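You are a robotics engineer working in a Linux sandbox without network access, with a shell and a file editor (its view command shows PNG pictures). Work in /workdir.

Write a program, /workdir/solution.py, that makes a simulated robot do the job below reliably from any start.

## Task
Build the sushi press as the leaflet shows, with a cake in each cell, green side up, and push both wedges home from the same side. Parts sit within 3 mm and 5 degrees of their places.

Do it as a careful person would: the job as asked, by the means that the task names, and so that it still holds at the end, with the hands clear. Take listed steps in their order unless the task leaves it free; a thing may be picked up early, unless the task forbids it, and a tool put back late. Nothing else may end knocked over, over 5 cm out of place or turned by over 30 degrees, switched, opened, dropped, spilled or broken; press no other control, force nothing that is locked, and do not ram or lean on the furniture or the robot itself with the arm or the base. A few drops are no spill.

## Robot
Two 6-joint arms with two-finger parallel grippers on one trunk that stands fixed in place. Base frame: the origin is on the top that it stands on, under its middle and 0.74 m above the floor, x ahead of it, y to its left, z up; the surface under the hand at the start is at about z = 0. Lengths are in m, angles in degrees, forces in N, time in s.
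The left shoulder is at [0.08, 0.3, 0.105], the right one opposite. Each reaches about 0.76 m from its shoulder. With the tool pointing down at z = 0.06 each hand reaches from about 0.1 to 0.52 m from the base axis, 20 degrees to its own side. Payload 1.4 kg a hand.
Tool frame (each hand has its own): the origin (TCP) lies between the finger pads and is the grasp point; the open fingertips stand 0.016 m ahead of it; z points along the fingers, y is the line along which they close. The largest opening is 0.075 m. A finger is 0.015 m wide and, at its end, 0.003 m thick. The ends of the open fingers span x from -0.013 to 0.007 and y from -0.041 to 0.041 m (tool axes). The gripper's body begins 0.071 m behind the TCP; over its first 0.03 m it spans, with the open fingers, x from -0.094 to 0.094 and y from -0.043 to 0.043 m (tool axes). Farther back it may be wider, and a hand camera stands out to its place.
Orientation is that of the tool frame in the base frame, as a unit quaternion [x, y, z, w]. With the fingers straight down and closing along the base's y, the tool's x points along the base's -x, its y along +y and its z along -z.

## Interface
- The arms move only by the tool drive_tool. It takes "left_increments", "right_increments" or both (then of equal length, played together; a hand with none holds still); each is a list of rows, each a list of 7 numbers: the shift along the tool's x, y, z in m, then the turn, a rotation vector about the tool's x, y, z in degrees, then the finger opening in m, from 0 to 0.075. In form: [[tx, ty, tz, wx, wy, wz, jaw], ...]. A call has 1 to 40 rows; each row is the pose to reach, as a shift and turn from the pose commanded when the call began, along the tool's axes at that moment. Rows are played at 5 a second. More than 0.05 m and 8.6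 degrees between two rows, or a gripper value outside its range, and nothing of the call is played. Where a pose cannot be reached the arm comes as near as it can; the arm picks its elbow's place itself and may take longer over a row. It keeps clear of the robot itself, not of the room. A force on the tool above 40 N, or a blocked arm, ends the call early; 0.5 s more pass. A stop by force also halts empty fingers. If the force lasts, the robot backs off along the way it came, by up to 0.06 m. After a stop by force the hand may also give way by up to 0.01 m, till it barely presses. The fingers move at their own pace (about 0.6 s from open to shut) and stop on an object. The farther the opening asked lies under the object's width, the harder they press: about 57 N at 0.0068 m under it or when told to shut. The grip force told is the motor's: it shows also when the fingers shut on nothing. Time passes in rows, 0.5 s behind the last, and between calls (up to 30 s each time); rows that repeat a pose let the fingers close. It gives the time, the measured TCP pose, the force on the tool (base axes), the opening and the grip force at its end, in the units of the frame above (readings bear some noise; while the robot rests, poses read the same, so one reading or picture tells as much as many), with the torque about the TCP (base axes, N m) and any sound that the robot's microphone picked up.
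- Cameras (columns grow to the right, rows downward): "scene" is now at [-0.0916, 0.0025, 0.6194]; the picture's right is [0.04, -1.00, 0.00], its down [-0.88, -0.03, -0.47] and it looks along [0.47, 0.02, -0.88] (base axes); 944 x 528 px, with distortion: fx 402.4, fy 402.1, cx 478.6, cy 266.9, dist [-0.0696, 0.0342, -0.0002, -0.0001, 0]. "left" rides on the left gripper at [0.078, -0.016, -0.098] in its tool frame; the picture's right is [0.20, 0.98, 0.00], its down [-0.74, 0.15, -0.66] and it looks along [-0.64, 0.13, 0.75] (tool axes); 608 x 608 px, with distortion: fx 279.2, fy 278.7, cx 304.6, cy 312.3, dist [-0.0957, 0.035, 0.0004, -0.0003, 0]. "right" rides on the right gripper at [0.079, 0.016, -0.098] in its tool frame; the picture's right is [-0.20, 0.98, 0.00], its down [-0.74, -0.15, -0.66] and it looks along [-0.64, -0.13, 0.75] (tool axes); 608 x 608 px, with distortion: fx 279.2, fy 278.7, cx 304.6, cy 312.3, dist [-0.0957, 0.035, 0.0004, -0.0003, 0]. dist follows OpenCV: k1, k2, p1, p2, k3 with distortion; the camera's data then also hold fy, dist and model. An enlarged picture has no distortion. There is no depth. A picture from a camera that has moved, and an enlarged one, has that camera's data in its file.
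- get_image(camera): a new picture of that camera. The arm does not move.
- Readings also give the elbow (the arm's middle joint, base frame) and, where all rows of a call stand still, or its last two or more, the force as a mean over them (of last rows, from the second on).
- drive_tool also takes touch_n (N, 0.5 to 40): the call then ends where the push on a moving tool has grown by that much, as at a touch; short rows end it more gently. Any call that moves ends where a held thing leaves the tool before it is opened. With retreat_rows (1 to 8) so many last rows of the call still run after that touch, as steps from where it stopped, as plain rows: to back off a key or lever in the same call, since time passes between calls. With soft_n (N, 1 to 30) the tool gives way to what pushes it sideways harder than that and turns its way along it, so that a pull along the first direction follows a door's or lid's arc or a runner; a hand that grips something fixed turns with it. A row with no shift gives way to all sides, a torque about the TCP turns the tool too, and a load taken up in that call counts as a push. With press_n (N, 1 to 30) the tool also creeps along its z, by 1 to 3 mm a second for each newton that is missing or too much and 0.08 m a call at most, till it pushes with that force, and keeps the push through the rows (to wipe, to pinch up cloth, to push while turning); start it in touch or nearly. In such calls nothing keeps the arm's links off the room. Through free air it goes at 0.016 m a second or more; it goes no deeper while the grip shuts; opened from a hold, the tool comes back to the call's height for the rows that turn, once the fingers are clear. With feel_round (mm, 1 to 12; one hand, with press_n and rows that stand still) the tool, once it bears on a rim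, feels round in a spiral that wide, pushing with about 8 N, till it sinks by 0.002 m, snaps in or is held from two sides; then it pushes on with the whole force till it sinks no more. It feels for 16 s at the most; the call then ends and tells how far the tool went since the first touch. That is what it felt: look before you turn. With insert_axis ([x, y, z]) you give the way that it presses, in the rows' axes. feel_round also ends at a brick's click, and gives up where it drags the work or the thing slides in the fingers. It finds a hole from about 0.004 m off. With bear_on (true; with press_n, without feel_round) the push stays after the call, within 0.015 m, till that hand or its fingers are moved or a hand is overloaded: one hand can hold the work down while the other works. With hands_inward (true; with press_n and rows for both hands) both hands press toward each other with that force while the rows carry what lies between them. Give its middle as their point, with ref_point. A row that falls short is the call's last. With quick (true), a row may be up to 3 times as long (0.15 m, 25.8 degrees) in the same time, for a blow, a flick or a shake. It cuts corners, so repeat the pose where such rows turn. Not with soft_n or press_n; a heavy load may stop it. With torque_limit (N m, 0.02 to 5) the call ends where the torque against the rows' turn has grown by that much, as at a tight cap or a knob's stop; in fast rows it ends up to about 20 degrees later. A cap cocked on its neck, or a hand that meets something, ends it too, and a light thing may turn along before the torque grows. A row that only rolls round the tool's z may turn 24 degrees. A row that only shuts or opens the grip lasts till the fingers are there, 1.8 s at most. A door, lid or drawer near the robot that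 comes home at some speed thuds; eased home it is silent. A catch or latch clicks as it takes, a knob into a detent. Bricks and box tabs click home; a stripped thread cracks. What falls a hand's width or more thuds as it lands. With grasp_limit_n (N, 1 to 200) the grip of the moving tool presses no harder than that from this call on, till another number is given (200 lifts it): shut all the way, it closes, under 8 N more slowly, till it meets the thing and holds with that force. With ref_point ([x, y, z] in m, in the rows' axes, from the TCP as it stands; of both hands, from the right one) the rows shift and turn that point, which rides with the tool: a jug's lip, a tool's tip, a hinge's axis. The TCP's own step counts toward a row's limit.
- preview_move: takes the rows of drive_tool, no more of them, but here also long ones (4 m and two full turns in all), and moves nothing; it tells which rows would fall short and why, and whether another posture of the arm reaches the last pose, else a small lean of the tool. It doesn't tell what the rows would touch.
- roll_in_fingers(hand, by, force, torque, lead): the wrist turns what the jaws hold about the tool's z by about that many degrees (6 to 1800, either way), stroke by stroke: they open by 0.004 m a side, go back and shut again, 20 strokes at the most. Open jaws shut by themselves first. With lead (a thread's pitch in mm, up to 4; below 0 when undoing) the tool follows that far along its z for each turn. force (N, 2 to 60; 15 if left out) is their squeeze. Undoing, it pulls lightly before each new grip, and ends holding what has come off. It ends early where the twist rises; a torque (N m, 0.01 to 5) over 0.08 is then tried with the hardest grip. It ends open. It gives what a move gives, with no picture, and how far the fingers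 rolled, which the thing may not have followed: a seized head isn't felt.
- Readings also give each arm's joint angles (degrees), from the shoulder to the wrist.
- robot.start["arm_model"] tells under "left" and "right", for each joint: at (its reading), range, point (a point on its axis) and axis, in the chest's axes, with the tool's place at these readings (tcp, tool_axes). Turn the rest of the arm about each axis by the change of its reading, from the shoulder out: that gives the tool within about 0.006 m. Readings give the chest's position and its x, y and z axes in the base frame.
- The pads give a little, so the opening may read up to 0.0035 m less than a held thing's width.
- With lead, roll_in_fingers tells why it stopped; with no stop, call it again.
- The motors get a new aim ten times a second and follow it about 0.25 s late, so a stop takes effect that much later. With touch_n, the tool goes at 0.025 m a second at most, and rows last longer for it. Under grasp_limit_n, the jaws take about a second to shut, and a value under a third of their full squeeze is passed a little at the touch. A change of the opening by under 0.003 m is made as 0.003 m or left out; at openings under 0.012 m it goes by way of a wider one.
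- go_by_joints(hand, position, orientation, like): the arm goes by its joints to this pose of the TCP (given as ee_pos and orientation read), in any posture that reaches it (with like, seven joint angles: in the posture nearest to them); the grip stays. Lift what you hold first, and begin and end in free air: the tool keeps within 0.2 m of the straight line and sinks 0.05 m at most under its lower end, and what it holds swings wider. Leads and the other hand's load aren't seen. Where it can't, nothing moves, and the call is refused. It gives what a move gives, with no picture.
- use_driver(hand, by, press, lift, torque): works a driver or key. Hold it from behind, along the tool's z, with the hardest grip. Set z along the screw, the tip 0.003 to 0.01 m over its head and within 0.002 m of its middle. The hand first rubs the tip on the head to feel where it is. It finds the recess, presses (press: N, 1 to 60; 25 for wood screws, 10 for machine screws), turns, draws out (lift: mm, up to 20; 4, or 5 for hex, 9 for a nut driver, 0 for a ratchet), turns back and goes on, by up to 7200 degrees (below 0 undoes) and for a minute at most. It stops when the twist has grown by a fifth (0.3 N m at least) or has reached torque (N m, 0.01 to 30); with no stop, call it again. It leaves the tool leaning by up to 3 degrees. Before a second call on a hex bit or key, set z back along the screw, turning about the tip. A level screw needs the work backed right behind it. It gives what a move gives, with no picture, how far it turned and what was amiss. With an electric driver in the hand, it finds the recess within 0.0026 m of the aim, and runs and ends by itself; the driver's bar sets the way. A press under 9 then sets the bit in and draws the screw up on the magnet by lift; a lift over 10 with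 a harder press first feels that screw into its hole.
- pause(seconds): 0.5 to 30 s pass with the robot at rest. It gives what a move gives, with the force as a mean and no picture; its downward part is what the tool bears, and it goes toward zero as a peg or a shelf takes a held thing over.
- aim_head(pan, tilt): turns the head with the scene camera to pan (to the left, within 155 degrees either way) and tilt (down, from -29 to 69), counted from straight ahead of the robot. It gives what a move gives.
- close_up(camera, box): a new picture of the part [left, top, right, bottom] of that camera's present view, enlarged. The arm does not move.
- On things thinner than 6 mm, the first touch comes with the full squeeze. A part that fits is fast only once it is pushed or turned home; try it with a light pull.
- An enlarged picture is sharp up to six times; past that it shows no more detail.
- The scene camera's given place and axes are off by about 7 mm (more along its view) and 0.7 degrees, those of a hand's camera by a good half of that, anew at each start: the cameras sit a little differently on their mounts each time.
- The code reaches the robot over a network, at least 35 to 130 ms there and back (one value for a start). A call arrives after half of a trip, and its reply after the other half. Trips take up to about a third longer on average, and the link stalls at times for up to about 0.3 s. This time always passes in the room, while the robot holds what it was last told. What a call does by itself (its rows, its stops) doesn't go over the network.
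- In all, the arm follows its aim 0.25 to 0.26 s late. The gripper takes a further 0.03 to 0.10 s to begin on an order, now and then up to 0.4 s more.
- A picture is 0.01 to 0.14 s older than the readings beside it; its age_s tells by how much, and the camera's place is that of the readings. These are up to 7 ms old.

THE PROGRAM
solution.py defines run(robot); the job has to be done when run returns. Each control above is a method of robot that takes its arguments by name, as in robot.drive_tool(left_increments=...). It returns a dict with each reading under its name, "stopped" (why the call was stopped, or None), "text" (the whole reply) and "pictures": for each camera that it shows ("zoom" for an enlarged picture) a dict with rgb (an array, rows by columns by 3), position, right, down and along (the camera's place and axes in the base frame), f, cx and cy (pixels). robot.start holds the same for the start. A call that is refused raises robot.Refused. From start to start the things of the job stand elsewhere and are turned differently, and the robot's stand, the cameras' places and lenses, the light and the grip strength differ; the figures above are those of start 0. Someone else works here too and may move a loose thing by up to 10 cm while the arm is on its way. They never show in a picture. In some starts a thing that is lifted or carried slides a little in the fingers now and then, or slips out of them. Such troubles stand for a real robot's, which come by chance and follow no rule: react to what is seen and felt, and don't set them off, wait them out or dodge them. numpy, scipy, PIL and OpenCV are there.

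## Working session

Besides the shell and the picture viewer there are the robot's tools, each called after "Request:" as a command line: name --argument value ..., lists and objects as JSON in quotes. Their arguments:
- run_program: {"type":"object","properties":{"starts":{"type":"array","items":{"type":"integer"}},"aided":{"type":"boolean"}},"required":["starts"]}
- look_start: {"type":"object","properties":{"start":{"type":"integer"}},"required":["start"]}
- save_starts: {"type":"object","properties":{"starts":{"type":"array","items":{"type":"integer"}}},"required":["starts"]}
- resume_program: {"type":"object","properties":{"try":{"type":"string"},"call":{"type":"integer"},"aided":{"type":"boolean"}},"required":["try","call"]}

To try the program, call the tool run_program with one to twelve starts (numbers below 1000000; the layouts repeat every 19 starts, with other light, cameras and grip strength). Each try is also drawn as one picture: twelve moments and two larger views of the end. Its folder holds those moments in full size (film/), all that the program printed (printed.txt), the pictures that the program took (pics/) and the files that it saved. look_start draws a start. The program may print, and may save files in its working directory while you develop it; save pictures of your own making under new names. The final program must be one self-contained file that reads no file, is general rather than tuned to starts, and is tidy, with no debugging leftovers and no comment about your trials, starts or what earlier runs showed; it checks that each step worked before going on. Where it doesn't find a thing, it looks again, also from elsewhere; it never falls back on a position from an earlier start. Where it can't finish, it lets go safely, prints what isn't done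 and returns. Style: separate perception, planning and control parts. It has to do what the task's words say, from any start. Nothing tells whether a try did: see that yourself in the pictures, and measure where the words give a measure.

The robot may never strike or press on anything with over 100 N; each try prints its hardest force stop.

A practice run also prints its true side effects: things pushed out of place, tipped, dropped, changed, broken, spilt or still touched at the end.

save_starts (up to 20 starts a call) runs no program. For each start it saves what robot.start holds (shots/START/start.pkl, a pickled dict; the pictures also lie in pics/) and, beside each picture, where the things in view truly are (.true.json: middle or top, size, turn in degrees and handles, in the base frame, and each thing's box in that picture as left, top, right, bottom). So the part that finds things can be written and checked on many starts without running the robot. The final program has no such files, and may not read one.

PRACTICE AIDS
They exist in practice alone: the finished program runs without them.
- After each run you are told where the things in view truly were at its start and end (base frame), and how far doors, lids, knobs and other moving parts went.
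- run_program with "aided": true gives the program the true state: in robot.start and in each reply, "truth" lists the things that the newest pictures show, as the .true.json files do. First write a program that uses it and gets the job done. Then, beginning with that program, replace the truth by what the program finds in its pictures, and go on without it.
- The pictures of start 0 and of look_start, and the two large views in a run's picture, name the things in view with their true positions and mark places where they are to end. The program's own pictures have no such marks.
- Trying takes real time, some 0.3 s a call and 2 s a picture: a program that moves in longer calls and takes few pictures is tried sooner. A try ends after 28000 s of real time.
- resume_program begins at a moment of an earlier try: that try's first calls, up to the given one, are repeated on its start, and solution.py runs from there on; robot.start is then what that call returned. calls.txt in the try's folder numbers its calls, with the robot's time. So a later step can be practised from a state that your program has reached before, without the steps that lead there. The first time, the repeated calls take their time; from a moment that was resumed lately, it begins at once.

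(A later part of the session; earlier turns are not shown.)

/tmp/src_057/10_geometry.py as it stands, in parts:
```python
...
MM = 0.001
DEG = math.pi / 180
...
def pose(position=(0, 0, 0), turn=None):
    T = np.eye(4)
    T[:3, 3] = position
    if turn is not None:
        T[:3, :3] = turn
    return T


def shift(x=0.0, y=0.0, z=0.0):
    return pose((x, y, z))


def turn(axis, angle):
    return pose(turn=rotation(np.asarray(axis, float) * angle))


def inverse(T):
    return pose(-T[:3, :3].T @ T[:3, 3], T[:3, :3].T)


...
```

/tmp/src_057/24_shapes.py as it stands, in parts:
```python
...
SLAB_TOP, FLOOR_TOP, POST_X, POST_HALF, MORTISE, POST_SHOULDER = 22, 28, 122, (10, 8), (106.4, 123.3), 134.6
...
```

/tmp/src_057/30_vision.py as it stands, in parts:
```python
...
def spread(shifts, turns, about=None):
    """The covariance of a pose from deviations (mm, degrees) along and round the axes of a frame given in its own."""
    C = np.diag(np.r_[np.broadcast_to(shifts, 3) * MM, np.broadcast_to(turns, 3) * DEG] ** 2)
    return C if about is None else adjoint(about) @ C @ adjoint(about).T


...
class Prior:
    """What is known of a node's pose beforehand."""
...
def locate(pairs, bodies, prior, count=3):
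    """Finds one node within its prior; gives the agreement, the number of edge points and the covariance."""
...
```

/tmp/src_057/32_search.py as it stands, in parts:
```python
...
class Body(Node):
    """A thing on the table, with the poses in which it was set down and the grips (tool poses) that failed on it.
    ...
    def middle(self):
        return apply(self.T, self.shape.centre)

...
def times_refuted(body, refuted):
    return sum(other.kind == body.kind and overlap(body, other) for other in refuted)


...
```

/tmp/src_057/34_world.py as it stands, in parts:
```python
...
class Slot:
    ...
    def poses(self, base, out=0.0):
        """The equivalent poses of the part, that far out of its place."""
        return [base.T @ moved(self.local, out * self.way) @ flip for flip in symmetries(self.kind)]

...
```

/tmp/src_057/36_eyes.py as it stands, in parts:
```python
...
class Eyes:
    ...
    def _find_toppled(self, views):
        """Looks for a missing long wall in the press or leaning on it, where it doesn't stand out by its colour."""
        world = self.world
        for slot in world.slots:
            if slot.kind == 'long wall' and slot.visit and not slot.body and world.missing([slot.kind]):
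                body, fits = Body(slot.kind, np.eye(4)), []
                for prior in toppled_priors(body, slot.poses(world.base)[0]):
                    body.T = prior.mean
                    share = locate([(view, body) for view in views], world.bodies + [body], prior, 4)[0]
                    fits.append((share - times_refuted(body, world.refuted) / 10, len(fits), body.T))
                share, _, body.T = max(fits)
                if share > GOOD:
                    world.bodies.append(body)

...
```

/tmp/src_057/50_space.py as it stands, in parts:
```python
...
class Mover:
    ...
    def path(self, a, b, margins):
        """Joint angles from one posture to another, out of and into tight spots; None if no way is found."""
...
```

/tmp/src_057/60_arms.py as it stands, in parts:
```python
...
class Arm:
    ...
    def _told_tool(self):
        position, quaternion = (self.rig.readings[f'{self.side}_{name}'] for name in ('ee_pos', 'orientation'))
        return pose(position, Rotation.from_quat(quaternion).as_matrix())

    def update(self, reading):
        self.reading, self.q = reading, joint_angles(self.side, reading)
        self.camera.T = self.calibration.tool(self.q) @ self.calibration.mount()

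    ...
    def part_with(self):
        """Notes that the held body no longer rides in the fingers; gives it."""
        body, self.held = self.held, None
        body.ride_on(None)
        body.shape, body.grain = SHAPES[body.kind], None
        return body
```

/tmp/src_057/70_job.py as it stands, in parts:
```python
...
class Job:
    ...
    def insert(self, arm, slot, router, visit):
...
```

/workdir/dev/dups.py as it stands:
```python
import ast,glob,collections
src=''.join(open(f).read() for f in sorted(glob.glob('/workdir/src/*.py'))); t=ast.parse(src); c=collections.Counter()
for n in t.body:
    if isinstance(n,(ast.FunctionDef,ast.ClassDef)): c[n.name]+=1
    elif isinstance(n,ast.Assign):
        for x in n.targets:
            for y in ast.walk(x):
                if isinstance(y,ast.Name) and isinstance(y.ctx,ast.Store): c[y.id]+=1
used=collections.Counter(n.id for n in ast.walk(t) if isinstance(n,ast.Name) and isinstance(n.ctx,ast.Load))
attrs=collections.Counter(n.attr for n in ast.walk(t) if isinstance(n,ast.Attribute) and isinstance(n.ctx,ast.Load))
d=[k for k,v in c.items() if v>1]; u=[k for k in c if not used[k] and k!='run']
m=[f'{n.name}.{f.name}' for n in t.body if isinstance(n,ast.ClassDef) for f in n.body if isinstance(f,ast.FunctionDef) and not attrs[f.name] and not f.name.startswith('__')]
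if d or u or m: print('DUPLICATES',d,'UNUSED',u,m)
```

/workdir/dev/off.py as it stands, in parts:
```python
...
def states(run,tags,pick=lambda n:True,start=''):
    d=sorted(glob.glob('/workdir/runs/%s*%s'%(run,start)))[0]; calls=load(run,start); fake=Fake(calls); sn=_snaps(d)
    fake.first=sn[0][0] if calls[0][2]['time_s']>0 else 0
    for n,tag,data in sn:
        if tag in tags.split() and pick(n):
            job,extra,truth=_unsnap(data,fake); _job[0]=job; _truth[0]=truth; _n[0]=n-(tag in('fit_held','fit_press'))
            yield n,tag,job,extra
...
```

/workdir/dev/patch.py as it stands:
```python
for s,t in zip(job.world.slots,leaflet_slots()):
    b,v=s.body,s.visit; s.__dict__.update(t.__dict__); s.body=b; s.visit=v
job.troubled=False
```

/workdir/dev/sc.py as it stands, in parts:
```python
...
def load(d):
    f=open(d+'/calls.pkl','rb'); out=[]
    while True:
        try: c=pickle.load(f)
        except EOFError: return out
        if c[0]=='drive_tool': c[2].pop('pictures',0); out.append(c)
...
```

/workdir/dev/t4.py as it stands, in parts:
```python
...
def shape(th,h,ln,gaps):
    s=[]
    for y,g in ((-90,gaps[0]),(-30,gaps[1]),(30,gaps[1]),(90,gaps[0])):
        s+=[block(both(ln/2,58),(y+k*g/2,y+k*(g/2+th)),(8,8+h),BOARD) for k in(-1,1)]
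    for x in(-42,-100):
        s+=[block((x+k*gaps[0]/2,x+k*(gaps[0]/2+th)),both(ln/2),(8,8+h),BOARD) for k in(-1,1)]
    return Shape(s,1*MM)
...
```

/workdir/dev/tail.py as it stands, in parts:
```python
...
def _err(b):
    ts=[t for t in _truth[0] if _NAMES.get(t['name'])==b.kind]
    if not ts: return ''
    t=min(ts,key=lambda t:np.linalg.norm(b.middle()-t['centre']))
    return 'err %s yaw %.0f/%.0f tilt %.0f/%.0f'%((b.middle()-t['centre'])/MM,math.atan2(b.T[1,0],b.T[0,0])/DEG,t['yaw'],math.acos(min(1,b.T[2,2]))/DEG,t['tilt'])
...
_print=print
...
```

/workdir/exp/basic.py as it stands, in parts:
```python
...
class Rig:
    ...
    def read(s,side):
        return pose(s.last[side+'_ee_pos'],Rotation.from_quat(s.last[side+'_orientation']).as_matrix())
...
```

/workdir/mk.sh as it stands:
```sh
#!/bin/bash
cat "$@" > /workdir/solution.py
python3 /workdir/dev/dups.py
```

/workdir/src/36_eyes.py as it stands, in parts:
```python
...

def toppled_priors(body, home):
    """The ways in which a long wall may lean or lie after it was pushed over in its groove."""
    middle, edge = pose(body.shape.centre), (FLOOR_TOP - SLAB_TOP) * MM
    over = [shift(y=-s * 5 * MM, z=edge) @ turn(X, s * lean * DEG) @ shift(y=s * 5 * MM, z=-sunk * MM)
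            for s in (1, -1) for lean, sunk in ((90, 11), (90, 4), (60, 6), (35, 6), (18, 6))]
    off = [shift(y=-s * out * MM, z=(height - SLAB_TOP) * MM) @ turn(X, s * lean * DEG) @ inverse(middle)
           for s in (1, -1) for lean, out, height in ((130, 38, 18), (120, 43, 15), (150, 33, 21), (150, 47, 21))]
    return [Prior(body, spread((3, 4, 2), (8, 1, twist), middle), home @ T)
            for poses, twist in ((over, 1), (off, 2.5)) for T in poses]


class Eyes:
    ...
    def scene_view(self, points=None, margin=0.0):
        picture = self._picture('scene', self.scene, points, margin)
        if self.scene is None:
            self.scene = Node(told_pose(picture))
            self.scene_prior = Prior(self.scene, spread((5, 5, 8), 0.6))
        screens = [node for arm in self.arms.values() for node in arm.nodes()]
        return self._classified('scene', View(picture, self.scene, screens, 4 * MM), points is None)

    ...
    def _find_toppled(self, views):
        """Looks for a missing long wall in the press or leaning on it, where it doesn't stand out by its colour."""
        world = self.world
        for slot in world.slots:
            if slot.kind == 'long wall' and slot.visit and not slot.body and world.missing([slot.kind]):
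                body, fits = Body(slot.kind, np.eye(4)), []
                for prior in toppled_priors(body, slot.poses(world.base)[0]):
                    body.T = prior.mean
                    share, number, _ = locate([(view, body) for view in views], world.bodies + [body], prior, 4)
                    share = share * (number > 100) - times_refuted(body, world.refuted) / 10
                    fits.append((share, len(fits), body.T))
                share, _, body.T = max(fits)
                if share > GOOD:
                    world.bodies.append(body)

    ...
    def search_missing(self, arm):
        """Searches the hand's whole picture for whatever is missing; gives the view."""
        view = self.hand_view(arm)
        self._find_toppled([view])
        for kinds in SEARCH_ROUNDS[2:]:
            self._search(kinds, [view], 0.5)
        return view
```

```bash
cd /workdir && cat > dev/t71.py <<'E'
exec(open("/workdir/dev/off.py").read())
calls=load('057','71')
def sync(job,n):
    job.rig.readings.update({k:v for k,v in calls[n][2].items() if k!='pictures'})
    for a in job.arms.values(): a.update(a._told_tool())
for n,tag,job,extra in states('057','fit_held',lambda n:n==180,'71'):
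    b=extra[0].part_with(); job.world.bodies.remove(b); sync(job,190); _n[0]=190
    w=job.world; views=[job.eyes.scene_view(np.zeros((1,3))) for _ in range(5)]
    slot=w.slots[1]; body=Body(slot.kind,np.eye(4))
    for p in toppled_priors(body,slot.poses(w.base)[0]):
        body.T=p.mean; m=body.middle(); r=locate([(v,body) for v in views],w.bodies+[body],p,4)
        _print(m/MM,'%.2f/%d'%r[:2],body.middle()/MM,_err(body))
E
python3 dev/t71.py 2>&1 | cut -c1-200; grep -n "long wall" src/24_shapes.py; sed -n 1,58p src/34_world.py
```

```text
[326.2 -36.2  33. ] 0.10/1632 [324.7 -36.3  28.9] err [31.7  2.7  7.9] yaw -90/94 tilt 83/147
[319.2 -36.1  33. ] 0.10/1651 [317.9 -37.3  34.6] err [24.9  1.7 13.6] yaw -90/94 tilt 96/147
[325.9 -36.2  40.3] 0.13/1343 [326.9 -37.   42. ] err [33.9  2.  21. ] yaw -90/94 tilt 49/147
[332.1 -36.2  44. ] 0.36/859 [337.3 -38.6  47.2] err [44.3  0.4 26.2] yaw -90/94 tilt 34/147
[337.  -36.2  44.8] 0.37/856 [339.6 -34.3  45.7] err [46.6  4.7 24.7] yaw -90/94 tilt 31/147
[358.2 -36.3  33. ] 0.44/1006 [364.3 -35.8  38.6] err [-43.7   3.2  -5.4] yaw -90/-90 tilt 75/0
[365.2 -36.3  33. ] 0.44/934 [368.  -36.2  29.7] err [-40.    2.8 -14.3] yaw -90/-90 tilt 86/0
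[358.6 -36.3  40.3] 0.50/975 [358.4 -38.5  45.7] err [-49.6   0.5   1.7] yaw -90/-90 tilt 55/0
[352.3 -36.2  44. ] 0.47/946 [359.1 -37.2  45.2] err [-48.9   1.8   1.2] yaw -90/-90 tilt 50/0
[347.4 -36.2  44.8] 0.22/1132 [352.  -37.9  46.1] err [-56.    1.1   2.1] yaw -91/-90 tilt 34/0
[304.2 -36.1  18. ] 0.09/1280 [305.4 -33.1  16.2] err [12.4  5.9 -4.8] yaw -90/94 tilt 125/147
[299.2 -36.1  15. ] 0.11/1250 [297.4 -33.4  12.1] err [ 4.4  5.6 -8.9] yaw -89/94 tilt 123/147
[309.2 -36.1  21. ] 0.22/1421 [310.6 -35.9  21. ] err [17.6  3.1  0. ] yaw -85/94 tilt 164/147
[295.2 -36.   21. ] 0.10/1367 [298.5 -33.7  21.3] err [5.5 5.3 0.3] yaw -90/94 tilt 156/147
[380.2 -36.3  18. ] 0.30/460 [386.3 -35.8  24.9] err [-21.7   3.2 -19.1] yaw -91/-90 tilt 144/0
[385.2 -36.4  15. ] 0.35/269 [386.9 -36.4  20.7] err [-21.1   2.6 -23.3] yaw -90/-90 tilt 118/0
[375.2 -36.3  21. ] 0.50/500 [385.9 -36.1  26.6] err [-22.1   2.9 -17.4] yaw -91/-90 tilt 167/0
[389.2 -36.4  21. ] 0.52/488 [391.4 -36.   21.5] err [-16.6   3.  -22.5] yaw -91/-90 tilt 164/0
77:          'long wall': Shape(wall_solids(206, 10, 44, LONG_NOTCHES, True), 2 * MM),
95:RESTS = {'long wall': WALL_RESTS, 'end wall': WALL_RESTS + [(ON_END, 1)], 'divider': WALL_RESTS,
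100:COUNTS = {'base': 1, 'mould board': 1, 'cake board': 1, 'long wall': 2, 'lid': 1, 'bar': 1, 'cake': 3,


# ======================================================================================
# Perception: what is known of the table
# ======================================================================================
# How far a part in its place may show from it: along, across and above (mm), and turned (degrees).
PLAY = {'long wall': ((2, 2, 1.3), 4), 'end wall': ((2, 2, 2), 4), 'divider': ((2, 2, 2), 4), 'cake': ((7, 7, 9), 9),
        'lid': ((2.5, 2.5, 3), 4), 'bar': ((3, 3, 3), 4), 'wedge': ((1.5, 0.8, 1.5), 3.8)}
# The wedges go 1.75 mm deeper than the leaflet draws them, so that their heavy heads cannot tip them off the bar.
WEDGE_Y = -6 + 1.75


class Slot:
    """A part's place in the base's frame, as the leaflet shows it.

    Counted in mm from there along `way`, the part is well outside at `clear` and meets its neighbours at `entry`.
    Where the fingers have no room, it may be let go short of its place by one of `drops`.
    """

    def __init__(self, name, kind, position, across, clear, entry, drops=(0,), way=Z):
        self.name, self.kind, self.way, self.body, self.visit, self.moves = name, kind, way, None, None, 0
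        self.local = pose(np.array(position) * MM) @ turn(Z, 90 * DEG * across)
        self.clear, self.entry, self.drops = clear * MM, entry * MM, np.array(drops) * MM

    def poses(self, base, out=0.0):
        """The equivalent poses of the part, that far out of its place."""
        return [base.T @ moved(self.local, out * self.way) @ flip for flip in symmetries(self.kind)]

    def pose_for(self, base, body):
        return min(self.poses(base), key=lambda T: distance(T, body.T)[1])

    def offset(self, base, body):
        """How the body lies against its place: the shift of its middle in the base's frame, and its turn."""
        T = self.pose_for(base, body)
        return (body.middle() - apply(T, body.shape.centre)) @ base.T[:3, :3], distance(T, body.T)[1]

    def top(self, base):
        """The middle of the part's uppermost face, were it in its place."""
        shape = SHAPES[self.kind]
        return apply(self.poses(base)[0], shape.corners[shape.corners[:, 2] > shape.high[2] - 1 * MM].mean(0))

    def is_near(self, base, point, reach):
        return np.linalg.norm(apply(self.poses(base)[0], SHAPES[self.kind].centre) - point) < reach

    def holds(self, base, body, plays=PLAY):
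        """Whether the body shows in its place, within the play that the press leaves it."""
        offset, angle = self.offset(base, body)
        offset[2] = max(offset[2], offset[2] / 2)
        shifts, degrees = plays[self.kind]
        return body.kind == self.kind and (np.abs(offset) < np.multiply(shifts, MM)).all() and angle < degrees * DEG

    def has_taken(self, base, body):
        """The same, but a wedge need only be in its post."""
        return self.holds(base, body, {**PLAY, 'wedge': ((4, 30, 8), 25)})


def leaflet_slots():
    sides = (('left', -1), ('right', 1))
```

```bash
cd /workdir && cat > /tmp/e.py <<'E'
import sys; sys.path.insert(0,'dev'); from ed import *
sub('src/36_eyes.py',
'''def toppled_priors(body, home):
    """The ways in which a long wall may lean or lie after it was pushed over in its groove."""
    middle, edge = pose(body.shape.centre), (FLOOR_TOP - SLAB_TOP) * MM
''','''def toppled_priors(body, slot, base):
    """The ways in which a long wall may lean or lie, in the press or beside it, after it was pushed over."""
    middle, edge, outward = pose(body.shape.centre), (FLOOR_TOP - SLAB_TOP) * MM, np.sign(slot.local[1, 3])
''',
'''    off = [shift(y=-s * out * MM, z=(height - SLAB_TOP) * MM) @ turn(X, s * lean * DEG) @ inverse(middle)
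           for s in (1, -1) for lean, out, height in ((130, 38, 18), (120, 43, 15), (150, 33, 21), (150, 47, 21))]
    return [Prior(body, spread((3, 4, 2), (8, 1, twist), middle), home @ T)
''','''    off = [shift(y=outward * out * MM, z=(height - SLAB_TOP) * MM) @ turn(X, -outward * lean * DEG) @ inverse(middle)
           for lean, out, height in ((130, 38, 18), (120, 43, 15), (150, 33, 21), (210, 47, 21))]
    return [Prior(body, spread((3, 4, 2), (8, 1, twist), middle), slot.poses(base)[0] @ T)
''',
'''        self._find_toppled([view])
''','',
'toppled_priors(body, slot.poses(world.base)[0])','toppled_priors(body, slot, world.base)',
'''                    share, number, _ = locate([(view, body) for view in views], world.bodies + [body], prior, 4)
                    share = share * (number > 100) - times_refuted(body, world.refuted) / 10
                    fits.append((share, len(fits), body.T))
''','''                    share = locate([(view, body) for view in views], world.bodies + [body], prior, 4)[0]
                    fits.append((share - times_refuted(body, world.refuted) / 10, len(fits), body.T))
''')
E
python3 /tmp/e.py; sed -i 's/toppled_priors(body,slot.poses(w.base)\[0\])/toppled_priors(body,slot,w.base)[10:]/' dev/t71.py; python3 dev/t71.py 2>&1 | cut -c1-200; diff /tmp/src_057/36_eyes.py src/36_eyes.py
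```

```text
[304.2 -36.1  18. ] 0.09/1280 [305.4 -33.1  16.2] err [12.4  5.9 -4.8] yaw -90/94 tilt 125/147
[299.2 -36.1  15. ] 0.11/1250 [297.4 -33.4  12.1] err [ 4.4  5.6 -8.9] yaw -89/94 tilt 123/147
[309.2 -36.1  21. ] 0.22/1421 [310.6 -35.9  21. ] err [17.6  3.1  0. ] yaw -85/94 tilt 164/147
[295.2 -36.   21. ] 0.97/1056 [294.2 -35.8  20.9] err [ 1.2  3.2 -0.1] yaw -87/94 tilt 148/147
46,48c46,48
< def toppled_priors(body, home):
<     """The ways in which a long wall may lean or lie after it was pushed over in its groove."""
<     middle, edge = pose(body.shape.centre), (FLOOR_TOP - SLAB_TOP) * MM
---
> def toppled_priors(body, slot, base):
>     """The ways in which a long wall may lean or lie, in the press or beside it, after it was pushed over."""
>     middle, edge, outward = pose(body.shape.centre), (FLOOR_TOP - SLAB_TOP) * MM, np.sign(slot.local[1, 3])
51,53c51,54
<     off = [shift(y=-s * out * MM, z=(height - SLAB_TOP) * MM) @ turn(X, s * lean * DEG) @ inverse(middle)
<            for s in (1, -1) for lean, out, height in ((130, 38, 18), (120, 43, 15), (150, 33, 21))]
<     return [Prior(body, spread((3, 4, 2), (8, 1, 1), middle), home @ T) for T in over + off]
---
>     off = [shift(y=outward * out * MM, z=(height - SLAB_TOP) * MM) @ turn(X, -outward * lean * DEG) @ inverse(middle)
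>            for lean, out, height in ((130, 38, 18), (120, 43, 15), (150, 33, 21), (210, 47, 21))]
>     return [Prior(body, spread((3, 4, 2), (8, 1, twist), middle), slot.poses(base)[0] @ T)
>             for poses, twist in ((over, 1), (off, 2.5)) for T in poses]
167c168
<                 for prior in toppled_priors(body, slot.poses(world.base)[0]):
---
>                 for prior in toppled_priors(body, slot, world.base):
293a295,297
>         guesses += [(tip, (4, 1.5, 4), (1.5, 10, 1.5)) for tip in (25, -25, 50, -50)]
>         priors = [Prior(body, spread(shifts, turns, pads), taken @ pads @ turn(Y, tip * DEG) @ inverse(pads))
>                   for tip, shifts, turns in guesses]
297,300c301,304
<             guesses += [(tip, (4, 1.5, 4), (1.5, 10, 1.5)) for tip in (25, -25, 50, -50)]
<         priors = [Prior(body, spread(shifts, turns, pads), taken @ pads @ turn(Y, tip * DEG) @ inverse(pads))
<                   for tip, shifts, turns in guesses]
<         share, slid = self._likeliest(view, priors, 0.04 if body.kind in ('long wall', *CROSS_WALLS) else 0.08)
---
>         handicap = 0.04 if body.kind in ('long wall', *CROSS_WALLS) else 0.08
>         share, slid = self._likeliest(view, priors if body.kind == 'cake' else priors[:2], handicap)
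>         if share < GOOD + 0.03 and body.kind != 'cake':
>             share, slid = self._likeliest(view, priors, 0.08)
```

```bash
cd /workdir && ./mk.sh src/*.py && python3 -c "import ast;ast.parse(open('solution.py').read())" && wc -l solution.py && awk 'length>120' solution.py | wc -l; grep -n -i "truth\|open(\|pickle\|debug\|trial\|start [0-9]\|earlier run\|TODO\|imwrite" solution.py; grep -n "^import\|^from" solution.py; sed -n 1,30p solution.py; grep -n "print(" solution.py; cp solution.py /tmp/final_v1.py
```

```text
3342 solution.py
0
7:import contextlib
8:import functools
9:import itertools
10:import math
12:import cv2
13:import numpy as np
14:from scipy import ndimage
15:from scipy.spatial import ConvexHull
16:from scipy.spatial.transform import Rotation
"""Builds the sushi press: long walls, end walls, dividers, three cakes, lid, bar and two wedges, in that order.

Perception fits models of the parts to the cameras' pictures and keeps a picture of the table up to date.
Planning chooses arms, grips and free paths; a part that lies awkwardly is regripped on the table or between the hands.
Control carries each part to its slot, aligns it by sight, lowers it by touch, and looks whether it sits.
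"""
import contextlib
import functools
import itertools
import math

import cv2
import numpy as np
from scipy import ndimage
from scipy.spatial import ConvexHull
from scipy.spatial.transform import Rotation


class Trouble(Exception):
    """A step did not work."""


# ======================================================================================
# Geometry
# ======================================================================================
MM = 0.001
DEG = math.pi / 180
X, Y, Z = np.eye(3)


1506:            print(f'The {slot.name} has fallen over.')
2813:            print(f'{name}: {trouble}.')
3089:            print(f'The {slot.name} stuck short of its place.')
3172:        print(f'The {slot.name} does not sit in its place.')
3342:    print('Not in place: ' + ', '.join(undone) + '.' if undone else 'The press is built.')
```

Request:
run_program --starts '[100,101,102,103,104,105,106,107,108,109]'

```text
start 100: the program ran to its end; ended at 948 s after 540 calls; force stops 0; side effects: none; picture: runs/058_start100/film.png
truly, at the start (base frame, m): sushi press base middle [0.376, -0.03, 0.07], turned -88.0 degrees; long mould wall middle [0.266, 0.27, 0.03], turned -79.0 degrees; thick end wall middle [0.434, 0.419, 0.027], turned 175.0 degrees; thin divider middle [0.415, 0.329, 0.027], turned 11.0 degrees; long mould wall middle [0.323, 0.281, 0.03], turned -79.0 degrees; thick end wall middle [0.471, 0.309, 0.027], turned 5.0 degrees; thin divider middle [0.426, 0.271, 0.027], turned 11.0 degrees; knotweed sushi cake middle [0.235, -0.287, 0.023], turned -28.0 degrees; knotweed sushi cake middle [0.257, -0.161, 0.015], turned -61.0 degrees; knotweed sushi cake middle [0.275, -0.377, 0.023], turned 95.0 degrees; pressing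 lid middle [0.358, -0.276, 0.027], turned 82.0 degrees; cross bar middle [0.172, -0.461, 0.013], turned -4.0 degrees; wedge middle [0.484, -0.458, 0.018], turned -122.0 degrees; wedge middle [0.464, -0.301, 0.018], turned 82.0 degrees; sushi mould board middle [0.364, 0.289, 0.008], turned -79.0 degrees; sushi cake board middle [0.365, -0.342, 0.004], turned -90.0 degrees
truly, at the end (base frame, m): sushi press base middle [0.376, -0.03, 0.07], turned -88.0 degrees; long mould wall middle [0.41, -0.028, 0.044], turned -88.0 degrees; thick end wall middle [0.38, -0.115, 0.047], turned -178.0 degrees; thin divider middle [0.378, -0.057, 0.047], turned 2.0 degrees; long mould wall middle [0.343, -0.03, 0.044], turned 92.0 degrees; thick end wall middle [0.373, 0.057, 0.047], turned 2.0 degrees; thin divider middle [0.375, -0.001, 0.047], turned 2.0 degrees; knotweed sushi cake middle [0.379, -0.084, 0.043], turned 91.0 degrees; knotweed sushi cake middle [0.375, -0.029, 0.043], turned 92.0 degrees; pressing lid middle [0.378, -0.028, 0.077], turned 92.0 degrees; cross bar middle [0.376, -0.03, 0.103], turned 92.0 degrees; wedge middle [0.375, -0.152, 0.12], turned -89.0 degrees; wedge middle [0.367, 0.092, 0.12], turned -88.0 degrees; blue tea bowl middle [0.027, -0.77, 0.023], turned -90.0 degrees; blue tea bowl middle [0.123, -0.738, 0.023], turned -90.0 degrees; side-handled teapot middle [0.078, -0.853, 0.031], turned -90.0 degrees
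The right wedge stuck short of its place.
The press is built.

start 101: the program ran to its end; ended at 4523 s after 2262 calls; force stops 0; side effects: sushi cake0 broken; picture: runs/058_start101/film.png
truly, at the start (base frame, m): sushi press base middle [0.375, -0.04, 0.07], turned -90.0 degrees; long mould wall middle [0.285, 0.267, 0.03], turned -84.0 degrees; thick end wall middle [0.169, 0.342, 0.019], turned -130.0 degrees; thin divider middle [0.439, 0.313, 0.027], turned 6.0 degrees; long mould wall middle [0.343, 0.273, 0.03], turned -84.0 degrees; thick end wall middle [0.254, 0.054, 0.019], turned -90.0 degrees; thin divider middle [0.445, 0.253, 0.027], turned 6.0 degrees; knotweed sushi cake middle [0.141, -0.132, 0.015], turned -119.0 degrees; knotweed sushi cake middle [0.485, -0.258, 0.023], turned 176.0 degrees; knotweed sushi cake middle [0.263, -0.537, 0.015], turned -102.0 degrees; pressing lid middle [0.353, -0.298, 0.027], turned -91.0 degrees; cross bar middle [0.373, -0.445, 0.015], turned -1.0 degrees; wedge middle [0.265, -0.134, 0.01], turned 46.0 degrees; wedge middle [0.466, -0.123, 0.01], turned -177.0 degrees; sushi mould board middle [0.385, 0.277, 0.008], turned -84.0 degrees; sushi cake board middle [0.375, -0.337, 0.004], turned -91.0 degrees
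truly, at the end (base frame, m): sushi press base middle [0.375, -0.04, 0.07], turned -90.0 degrees; long mould wall middle [0.342, -0.041, 0.044], turned 90.0 degrees; thick end wall middle [0.376, 0.045, 0.047], turned 180.0 degrees; thin divider middle [0.376, -0.069, 0.047], turned 0.0 degrees; long mould wall middle [0.408, -0.041, 0.044], turned -90.0 degrees; thick end wall middle [0.375, -0.128, 0.047], turned 180.0 degrees; thin divider middle [0.376, -0.013, 0.047], turned 0.0 degrees; knotweed sushi cake middle [0.372, -0.108, 0.046], turned 87.0 degrees; knotweed sushi cake middle [0.374, -0.04, 0.043], turned 90.0 degrees; knotweed sushi cake middle [0.375, 0.016, 0.043], turned 89.0 degrees; pressing lid middle [0.353, -0.298, 0.027], turned -91.0 degrees; cross bar middle [0.373, -0.445, 0.015], turned -1.0 degrees; wedge middle [0.264, -0.134, 0.01], turned 47.0 degrees; wedge middle [0.466, -0.123, 0.01], turned -177.0 degrees; blue tea bowl middle [0.027, -0.77, 0.023], turned -90.0 degrees; blue tea bowl middle [0.123, -0.738, 0.023], turned -90.0 degrees
The middle cake: the fingers did not close on the cake as they should.
The middle cake: the cake has slipped from the fingers.
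The left cake: the fingers did not close on the cake as they should.
The left cake: the cake has slipped from the fingers.
The right cake does not sit in its place.
The right cake: the fingers did not close on the cake as they should.
The right cake: a cake is not to be found.
The right cake: a cake is not to be found.
The right cake: a cake is not to be found.
The right cake: a cake is not to be found.
The right cake: a cake is not to be found.
The right cake: a cake is not to be found.
The right cake: a cake is not to be found.
The right cake: a cake is not to be found.
The right cake: a cake is not to be found.
The right cake: a cake is not to be found.
The right cake: a cake is not to be found.
The right cake: a cake is not to be found.
The right cake: a cake is not to be found.
The right cake: a cake is not to be found.
The right cake: a cake is not to be found.
The right cake: a cake is not to be found.
The right cake: a cake is not to be found.
The right cake: a cake is not to be found.
The right cake: a cake is not to be found.
The right cake: a cake is not to be found.
The right cake: a cake is not to be found.
The right cake: a cake is not to be found.
The right cake: a cake is not to be found.
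Not in place: right cake, lid, bar, left wedge, right wedge.

start 102: the program ran to its end; ended at 1405 s after 721 calls; force stops 0; side effects: none; picture: runs/058_start102/film.png
truly, at the start (base frame, m): sushi press base middle [0.375, -0.04, 0.07], turned -90.0 degrees; long mould wall middle [0.265, 0.262, 0.03], turned -90.0 degrees; thick end wall middle [0.617, 0.364, 0.019], turned -67.0 degrees; thin divider middle [0.423, 0.292, 0.027], turned 0.0 degrees; long mould wall middle [0.323, 0.262, 0.03], turned -90.0 degrees; thick end wall middle [0.384, 0.159, 0.027], turned -120.0 degrees; thin divider middle [0.423, 0.232, 0.027], turned 0.0 degrees; knotweed sushi cake middle [0.261, 0.0, 0.015], turned 151.0 degrees; knotweed sushi cake middle [0.231, -0.414, 0.023], turned -91.0 degrees; knotweed sushi cake middle [0.248, -0.218, 0.023], turned 135.0 degrees; pressing lid middle [0.36, -0.282, 0.027], turned 89.0 degrees; cross bar middle [0.397, -0.509, 0.012], turned 162.0 degrees; wedge middle [0.437, -0.249, 0.018], turned 61.0 degrees; wedge middle [0.511, -0.233, 0.018], turned -15.0 degrees; sushi mould board middle [0.365, 0.262, 0.008], turned -90.0 degrees; sushi cake board middle [0.365, -0.342, 0.004], turned -90.0 degrees
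truly, at the end (base frame, m): sushi press base middle [0.375, -0.04, 0.07], turned -90.0 degrees; long mould wall middle [0.342, -0.04, 0.044], turned 90.0 degrees; thick end wall middle [0.375, -0.126, 0.047], turned 0.0 degrees; thin divider middle [0.375, -0.068, 0.047], turned 0.0 degrees; long mould wall middle [0.408, -0.04, 0.044], turned -90.0 degrees; thick end wall middle [0.375, 0.046, 0.047], turned 180.0 degrees; thin divider middle [0.375, -0.012, 0.047], turned 0.0 degrees; knotweed sushi cake middle [0.376, -0.043, 0.043], turned 90.0 degrees; knotweed sushi cake middle [0.375, 0.016, 0.043], turned 89.0 degrees; pressing lid middle [0.376, -0.039, 0.077], turned 90.0 degrees; cross bar middle [0.375, -0.04, 0.103], turned -90.0 degrees; wedge middle [0.37, -0.162, 0.12], turned -90.0 degrees; wedge middle [0.37, 0.082, 0.12], turned -90.0 degrees; blue tea bowl middle [0.027, -0.77, 0.023], turned -90.0 degrees; blue tea bowl middle [0.123, -0.738, 0.023], turned -90.0 degrees; side-handled teapot middle [0.078, -0.853, 0.031], turned -90.0 degrees
truly, parts that move: door lever turns from 0 (shut) to 40 (open) degrees: -0 at the start, -0 to -0 on the way, -0 at the end
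The left end wall: the fingers did not close on the end wall as they should.
The right end wall: no end wall can be taken.
The right end wall: the fingers met something on their way to the end wall.
The press is built.

start 103: the program ran to its end; ended at 1129 s after 634 calls; force stops 0; side effects: none; picture: runs/058_start103/film.png
truly, at the start (base frame, m): sushi press base middle [0.376, -0.029, 0.07], turned -90.0 degrees; long mould wall middle [0.288, 0.273, 0.03], turned -86.0 degrees; thick end wall middle [0.489, 0.453, 0.005], turned -161.0 degrees; thin divider middle [0.444, 0.313, 0.027], turned 4.0 degrees; long mould wall middle [0.346, 0.277, 0.03], turned -86.0 degrees; thick end wall middle [0.18, 0.079, 0.019], turned 2.0 degrees; thin divider middle [0.448, 0.253, 0.027], turned 4.0 degrees; knotweed sushi cake middle [0.206, -0.125, 0.015], turned 129.0 degrees; knotweed sushi cake middle [0.219, -0.292, 0.023], turned 180.0 degrees; knotweed sushi cake middle [0.436, -0.223, 0.023], turned 15.0 degrees; pressing lid middle [0.343, -0.304, 0.027], turned -90.0 degrees; cross bar middle [0.418, -0.518, 0.007], turned 6.0 degrees; wedge middle [0.233, -0.186, 0.01], turned 85.0 degrees; wedge middle [0.483, -0.435, 0.018], turned -126.0 degrees; sushi mould board middle [0.388, 0.28, 0.008], turned -86.0 degrees; sushi cake board middle [0.365, -0.342, 0.004], turned -90.0 degrees
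truly, at the end (base frame, m): sushi press base middle [0.376, -0.029, 0.07], turned -90.0 degrees; long mould wall middle [0.343, -0.03, 0.044], turned 90.0 degrees; thick end wall middle [0.375, -0.116, 0.047], turned 0.0 degrees; thin divider middle [0.376, -0.058, 0.047], turned 0.0 degrees; long mould wall middle [0.409, -0.03, 0.044], turned -90.0 degrees; thick end wall middle [0.376, 0.056, 0.047], turned -180.0 degrees; thin divider middle [0.376, -0.002, 0.047], turned 0.0 degrees; pressing lid middle [0.376, -0.031, 0.077], turned -90.0 degrees; cross bar middle [0.376, -0.03, 0.103], turned 90.0 degrees; wedge middle [0.372, 0.093, 0.12], turned -91.0 degrees; wedge middle [0.371, -0.151, 0.12], turned -90.0 degrees; blue tea bowl middle [0.027, -0.77, 0.023], turned -90.0 degrees; blue tea bowl middle [0.123, -0.738, 0.023], turned -90.0 degrees; side-handled teapot middle [0.078, -0.853, 0.031], turned -90.0 degrees; teapot lid middle [0.023, -0.955, 0.014], turned -90.0 degrees; ringed tea tray middle [0.25, -0.845, 0.006], turned -90.0 degrees
The press is built.

start 104: the program ran to its end; ended at 551 s after 417 calls; force stops 0; side effects: none; picture: runs/058_start104/film.png
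truly, at the start (base frame, m): sushi press base middle [0.378, -0.033, 0.07], turned -97.0 degrees; long mould wall middle [0.266, 0.284, 0.03], turned -93.0 degrees; thick end wall middle [0.406, 0.435, 0.005], turned 175.0 degrees; thin divider middle [0.426, 0.305, 0.027], turned -3.0 degrees; long mould wall middle [0.324, 0.281, 0.03], turned -93.0 degrees; thick end wall middle [0.225, 0.064, 0.019], turned 21.0 degrees; thin divider middle [0.422, 0.245, 0.027], turned -3.0 degrees; knotweed sushi cake middle [0.255, -0.135, 0.015], turned 169.0 degrees; knotweed sushi cake middle [0.27, -0.338, 0.023], turned 78.0 degrees; knotweed sushi cake middle [0.138, -0.141, 0.015], turned 126.0 degrees; pressing lid middle [0.351, -0.295, 0.027], turned -91.0 degrees; cross bar middle [0.304, -0.545, 0.007], turned -173.0 degrees; wedge middle [0.494, -0.29, 0.018], turned 95.0 degrees; wedge middle [0.464, -0.365, 0.018], turned 135.0 degrees; sushi mould board middle [0.366, 0.278, 0.008], turned -93.0 degrees; sushi cake board middle [0.372, -0.333, 0.004], turned -91.0 degrees
truly, at the end (base frame, m): sushi press base middle [0.351, -0.189, 0.07], turned -89.0 degrees; long mould wall middle [0.341, -0.221, 0.033], turned 41.0 degrees; thick end wall middle [0.497, -0.148, 0.015], turned 120.0 degrees; thin divider middle [0.426, 0.305, 0.027], turned -3.0 degrees; long mould wall middle [0.495, -0.045, 0.005], turned -98.0 degrees; thick end wall middle [0.225, 0.064, 0.019], turned 21.0 degrees; thin divider middle [0.422, 0.245, 0.027], turned -3.0 degrees; knotweed sushi cake middle [0.255, -0.135, 0.015], turned 169.0 degrees; knotweed sushi cake middle [0.265, -0.466, 0.023], turned 80.0 degrees; knotweed sushi cake middle [0.138, -0.141, 0.015],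 turned 126.0 degrees; pressing lid middle [0.344, -0.42, 0.027], turned -89.0 degrees; cross bar middle [0.3, -0.605, 0.007], turned -179.0 degrees; wedge middle [0.487, -0.411, 0.018], turned 97.0 degrees; wedge middle [0.46, -0.486, 0.018], turned 138.0 degrees; blue tea bowl middle [0.027, -0.77, 0.023], turned -90.0 degrees; blue tea bowl middle [0.123, -0.738, 0.023], turned -90.0 degrees
The left end wall stuck short of its place.
The left end wall stuck short of its place.
The left end wall stuck short of its place.
The left end wall stuck short of its place.
The left end wall stuck short of its place.
The left end wall stuck short of its place.
The left end wall: a long wall does not show in its groove.
The left end wall: the end wall has slipped from the fingers.
The left end wall: the press is not to be seen.
The left end wall: the press is not to be seen.
The left end wall: the press is not to be seen.
The left end wall: the press is not to be seen.
The left end wall: the press is not to be seen.
The left end wall: the press is not to be seen.
The left end wall: the press is not to be seen.
The left end wall: the press is not to be seen.
The left end wall: the press is not to be seen.
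The left end wall: the press is not to be seen.
The left end wall: the press is not to be seen.
The left end wall: the press is not to be seen.
The left end wall: the press is not to be seen.
The left end wall: the press is not to be seen.
The left end wall: the press is not to be seen.
The left end wall: the press is not to be seen.
The left end wall: the press is not to be seen.
The left end wall: the press is not to be seen.
The left end wall: the press is not to be seen.
The left end wall: the press is not to be seen.
The left end wall: the press is not to be seen.
The left end wall: the press is not to be seen.
The left end wall: the press is not to be seen.
The left end wall: the press is not to be seen.
The left end wall: the press is not to be seen.
Not in place: left end wall, right end wall, left divider, right divider, middle cake, left cake, right cake, lid, bar, left wedge, right wedge.

start 105: the program ran to its end; ended at 1425 s after 757 calls; force stops 0; side effects: none; picture: runs/058_start105/film.png
truly, at the start (base frame, m): sushi press base middle [0.375, -0.14, 0.07], turned -90.0 degrees; long mould wall middle [0.265, 0.162, 0.03], turned -90.0 degrees; thick end wall middle [0.346, 0.386, 0.019], turned -3.0 degrees; thin divider middle [0.423, 0.192, 0.027], turned 0.0 degrees; long mould wall middle [0.323, 0.162, 0.03], turned -90.0 degrees; thick end wall middle [0.238, 0.159, 0.027], turned 95.0 degrees; thin divider middle [0.423, 0.132, 0.027], turned 0.0 degrees; knotweed sushi cake middle [0.221, -0.068, 0.015], turned 37.0 degrees; knotweed sushi cake middle [0.207, -0.251, 0.015], turned 107.0 degrees; knotweed sushi cake middle [0.074, -0.467, 0.015], turned 22.0 degrees; pressing lid middle [0.343, -0.404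, 0.027], turned -90.0 degrees; cross bar middle [0.48, -0.62, 0.007], turned -145.0 degrees; wedge middle [0.43, -0.395, 0.018], turned -105.0 degrees; wedge middle [0.53, -0.299, 0.007], turned -83.0 degrees; sushi mould board middle [0.365, 0.162, 0.008], turned -90.0 degrees; sushi cake board middle [0.365, -0.442, 0.004], turned -90.0 degrees
truly, at the end (base frame, m): sushi press base middle [0.375, -0.14, 0.07], turned -90.0 degrees; long mould wall middle [0.342, -0.14, 0.044], turned -90.0 degrees; thick end wall middle [0.376, -0.054, 0.047], turned 0.0 degrees; thin divider middle [0.376, -0.112, 0.047], turned 0.0 degrees; long mould wall middle [0.408, -0.14, 0.044], turned -90.0 degrees; thick end wall middle [0.376, -0.227, 0.047], turned 0.0 degrees; thin divider middle [0.376, -0.168, 0.047], turned 0.0 degrees; pressing lid middle [0.376, -0.141, 0.077], turned -90.0 degrees; cross bar middle [0.375, -0.14, 0.103], turned -90.0 degrees; wedge middle [0.371, -0.018, 0.12], turned -90.0 degrees; wedge middle [0.37, -0.262, 0.12], turned -91.0 degrees; blue tea bowl middle [0.027, -0.87, 0.023], turned -90.0 degrees; blue tea bowl middle [0.123, -0.838, 0.023], turned -90.0 degrees; sushi cake board middle [0.365, -0.442, 0.004], turned -90.0 degrees
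truly, parts that move: door lever turns from 0 (shut) to 40 (open) degrees: -0 at the start, -0 to -0 on the way, -0 at the end
Looking for the parts: the press has been moved.
The middle cake: the fingers did not close on the cake as they should.
The right wedge: no wedge can be taken.
The right wedge: no wedge can be taken.
The right wedge: no wedge can be taken.
The right wedge: no wedge can be taken.
The right wedge: no wedge can be taken.
The right wedge: no wedge can be taken.
The press is built.

start 106: the program ran to its end; ended at 1033 s after 619 calls; force stops 0; side effects: none; picture: runs/058_start106/film.png
truly, at the start (base frame, m): sushi press base middle [0.375, 0.06, 0.07], turned -90.0 degrees; long mould wall middle [0.264, 0.355, 0.03], turned -91.0 degrees; thick end wall middle [0.34, 0.561, 0.019], turned -39.0 degrees; thin divider middle [0.423, 0.382, 0.027], turned -1.0 degrees; long mould wall middle [0.322, 0.354, 0.03], turned -91.0 degrees; thick end wall middle [0.48, 0.246, 0.027], turned 60.0 degrees; thin divider middle [0.422, 0.322, 0.027], turned -1.0 degrees; knotweed sushi cake middle [0.248, -0.108, 0.022], turned 16.0 degrees; knotweed sushi cake middle [0.219, 0.131, 0.015], turned 165.0 degrees; knotweed sushi cake middle [0.359, -0.459, 0.015], turned -170.0 degrees; pressing lid middle [0.346, -0.177, 0.027], turned -96.0 degrees; cross bar middle [0.365, -0.35, 0.015], turned 0.0 degrees; wedge middle [0.53, -0.266, 0.015], turned -46.0 degrees; wedge middle [0.429, -0.404, 0.01], turned -92.0 degrees; sushi cake board middle [0.365, -0.242, 0.004], turned -90.0 degrees; sushi mould board middle [0.364, 0.353, 0.008], turned -91.0 degrees
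truly, at the end (base frame, m): sushi press base middle [0.375, 0.06, 0.07], turned -90.0 degrees; long mould wall middle [0.342, 0.061, 0.044], turned 90.0 degrees; thick end wall middle [0.375, 0.147, 0.047], turned -180.0 degrees; thin divider middle [0.375, 0.088, 0.047], turned 0.0 degrees; long mould wall middle [0.408, 0.061, 0.044], turned -90.0 degrees; thick end wall middle [0.375, -0.025, 0.047], turned 0.0 degrees; thin divider middle [0.375, 0.032, 0.047], turned 0.0 degrees; knotweed sushi cake middle [0.373, 0.003, 0.043], turned 90.0 degrees; pressing lid middle [0.375, 0.06, 0.077], turned -90.0 degrees; cross bar middle [0.375, 0.059, 0.103], turned 90.0 degrees; wedge middle [0.37, 0.183, 0.12], turned -90.0 degrees; wedge middle [0.371, -0.062, 0.12], turned -90.0 degrees; blue tea bowl middle [0.027, -0.67, 0.023], turned -90.0 degrees; blue tea bowl middle [0.123, -0.638, 0.023], turned -90.0 degrees; side-handled teapot middle [0.078, -0.753, 0.031], turned -90.0 degrees; teapot lid middle [0.023, -0.855, 0.014], turned -90.0 degrees
The press is built.

start 107: the program ran to its end; ended at 900 s after 532 calls; force stops 0; side effects: none; picture: runs/058_start107/film.png
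truly, at the start (base frame, m): sushi press base middle [0.379, -0.094, 0.07], turned -77.0 degrees; long mould wall middle [0.291, 0.202, 0.03], turned -89.0 degrees; thick end wall middle [0.553, 0.247, 0.023], turned -138.0 degrees; thin divider middle [0.449, 0.235, 0.027], turned 1.0 degrees; long mould wall middle [0.349, 0.203, 0.03], turned -89.0 degrees; thick end wall middle [0.246, 0.007, 0.019], turned 118.0 degrees; thin divider middle [0.45, 0.175, 0.027], turned 1.0 degrees; knotweed sushi cake middle [0.209, -0.205, 0.015], turned 1.0 degrees; knotweed sushi cake middle [0.276, -0.379, 0.023], turned -92.0 degrees; knotweed sushi cake middle [0.426, -0.587, 0.015], turned 58.0 degrees; pressing lid middle [0.343, -0.354, 0.027], turned -90.0 degrees; cross bar middle [0.365, -0.5, 0.015], turned 0.0 degrees; wedge middle [0.419, -0.301, 0.018], turned 149.0 degrees; wedge middle [0.497, -0.272, 0.018], turned 172.0 degrees; sushi mould board middle [0.391, 0.204, 0.008], turned -89.0 degrees; sushi cake board middle [0.365, -0.392, 0.004], turned -90.0 degrees
truly, at the end (base frame, m): sushi press base middle [0.379, -0.094, 0.07], turned -77.0 degrees; long mould wall middle [0.347, -0.101, 0.044], turned -77.0 degrees; thick end wall middle [0.359, -0.009, 0.047], turned -167.0 degrees; thin divider middle [0.386, -0.12, 0.047], turned 13.0 degrees; long mould wall middle [0.412, -0.086, 0.044], turned -77.0 degrees; thick end wall middle [0.399, -0.177, 0.047], turned 13.0 degrees; thin divider middle [0.373, -0.066, 0.047], turned 13.0 degrees; pressing lid middle [0.38, -0.093, 0.077], turned 103.0 degrees; cross bar middle [0.379, -0.094, 0.103], turned -77.0 degrees; wedge middle [0.403, -0.213, 0.12], turned -78.0 degrees; wedge middle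 [0.347, 0.024, 0.12], turned -76.0 degrees; blue tea bowl middle [0.027, -0.82, 0.023], turned -90.0 degrees; blue tea bowl middle [0.123, -0.788, 0.023], turned -90.0 degrees; side-handled teapot middle [0.078, -0.903, 0.031], turned -90.0 degrees
The press is built.

start 108: the program ran to its end; ended at 804 s after 483 calls; force stops 0; side effects: none; picture: runs/058_start108/film.png
truly, at the start (base frame, m): sushi press base middle [0.375, -0.24, 0.07], turned -90.0 degrees; long mould wall middle [0.287, 0.052, 0.03], turned -87.0 degrees; thick end wall middle [0.153, 0.138, 0.019], turned 31.0 degrees; thin divider middle [0.444, 0.09, 0.027], turned 3.0 degrees; long mould wall middle [0.345, 0.055, 0.03], turned -87.0 degrees; thick end wall middle [0.209, -0.172, 0.019], turned -77.0 degrees; thin divider middle [0.447, 0.03, 0.027], turned 3.0 degrees; knotweed sushi cake middle [0.486, -0.319, 0.015], turned -117.0 degrees; knotweed sushi cake middle [0.266, -0.241, 0.015], turned -87.0 degrees; knotweed sushi cake middle [0.229, -0.564, 0.023], turned -83.0 degrees; pressing lid middle [0.346, -0.519, 0.027], turned 101.0 degrees; cross bar middle [0.38, -0.694, 0.013], turned 16.0 degrees; wedge middle [0.484, -0.172, 0.01], turned 33.0 degrees; wedge middle [0.114, -0.641, 0.01], turned 96.0 degrees; sushi press leaflet middle [0.641, -0.227, 0.133], turned -90.0 degrees; sushi mould board middle [0.387, 0.057, 0.008], turned -87.0 degrees
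truly, at the end (base frame, m): sushi press base middle [0.375, -0.24, 0.07], turned -90.0 degrees; long mould wall middle [0.342, -0.24, 0.044], turned -90.0 degrees; thick end wall middle [0.376, -0.154, 0.047], turned 0.0 degrees; thin divider middle [0.376, -0.269, 0.047], turned 0.0 degrees; long mould wall middle [0.408, -0.24, 0.044], turned 90.0 degrees; thick end wall middle [0.376, -0.326, 0.047], turned 180.0 degrees; thin divider middle [0.376, -0.212, 0.047], turned 0.0 degrees; pressing lid middle [0.376, -0.24, 0.077], turned 90.0 degrees; cross bar middle [0.375, -0.24, 0.103], turned 90.0 degrees; wedge middle [0.37, -0.362, 0.12], turned -90.0 degrees; wedge middle [0.371, -0.119, 0.12], turned -90.0 degrees; sushi cake board middle [0.365, -0.542, 0.004], turned -90.0 degrees; blue tea bowl middle [0.123, -0.938, 0.023], turned -90.0 degrees; blue tea bowl middle [0.027, -0.97, 0.023], turned -90.0 degrees
The press is built.

start 109: the program ran to its end; ended at 1040 s after 591 calls; force stops 0; side effects: none; picture: runs/058_start109/film.png
truly, at the start (base frame, m): sushi press base middle [0.375, -0.04, 0.07], turned -90.0 degrees; long mould wall middle [0.277, 0.247, 0.03], turned -87.0 degrees; thick end wall middle [0.421, 0.453, 0.019], turned 168.0 degrees; thin divider middle [0.433, 0.287, 0.027], turned 3.0 degrees; long mould wall middle [0.335, 0.251, 0.03], turned -87.0 degrees; thick end wall middle [0.154, 0.025, 0.019], turned 108.0 degrees; thin divider middle [0.436, 0.227, 0.027], turned 3.0 degrees; knotweed sushi cake middle [0.256, -0.085, 0.015], turned -19.0 degrees; knotweed sushi cake middle [0.22, -0.515, 0.019], turned -82.0 degrees; pressing lid middle [0.343, -0.333, 0.027], turned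 -96.0 degrees; cross bar middle [0.432, -0.534, 0.013], turned 9.0 degrees; wedge middle [0.254, 0.038, 0.01], turned -14.0 degrees; wedge middle [0.24, -0.347, 0.018], turned 13.0 degrees; sushi mould board middle [0.376, 0.254, 0.008], turned -87.0 degrees; sushi cake board middle [0.361, -0.373, 0.004], turned -96.0 degrees; sushi press leaflet middle [0.639, -0.04, 0.133], turned -90.0 degrees
truly, at the end (base frame, m): sushi press base middle [0.375, -0.04, 0.07], turned -90.0 degrees; long mould wall middle [0.342, -0.04, 0.044], turned 90.0 degrees; thick end wall middle [0.375, 0.046, 0.047], turned 180.0 degrees; thin divider middle [0.376, -0.068, 0.047], turned 0.0 degrees; long mould wall middle [0.408, -0.041, 0.044], turned -90.0 degrees; thick end wall middle [0.375, -0.126, 0.047], turned 180.0 degrees; thin divider middle [0.375, -0.012, 0.047], turned 0.0 degrees; knotweed sushi cake middle [0.373, -0.04, 0.043], turned -90.0 degrees; knotweed sushi cake middle [0.374, 0.015, 0.043], turned 90.0 degrees; pressing lid middle [0.376, -0.039, 0.077], turned -90.0 degrees; cross bar middle [0.375, -0.041, 0.103], turned 90.0 degrees; wedge middle [0.371, 0.082, 0.12], turned -90.0 degrees; wedge middle [0.37, -0.162, 0.12], turned -90.0 degrees; blue tea bowl middle [0.027, -0.77, 0.023], turned -90.0 degrees; blue tea bowl middle [0.123, -0.738, 0.023], turned -90.0 degrees; side-handled teapot middle [0.078, -0.853, 0.031], turned -90.0 degrees
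The right end wall: the press has been moved.
The right end wall: the end wall did not come up with the fingers.
The right end wall stuck short of its place.
The press is built.
```

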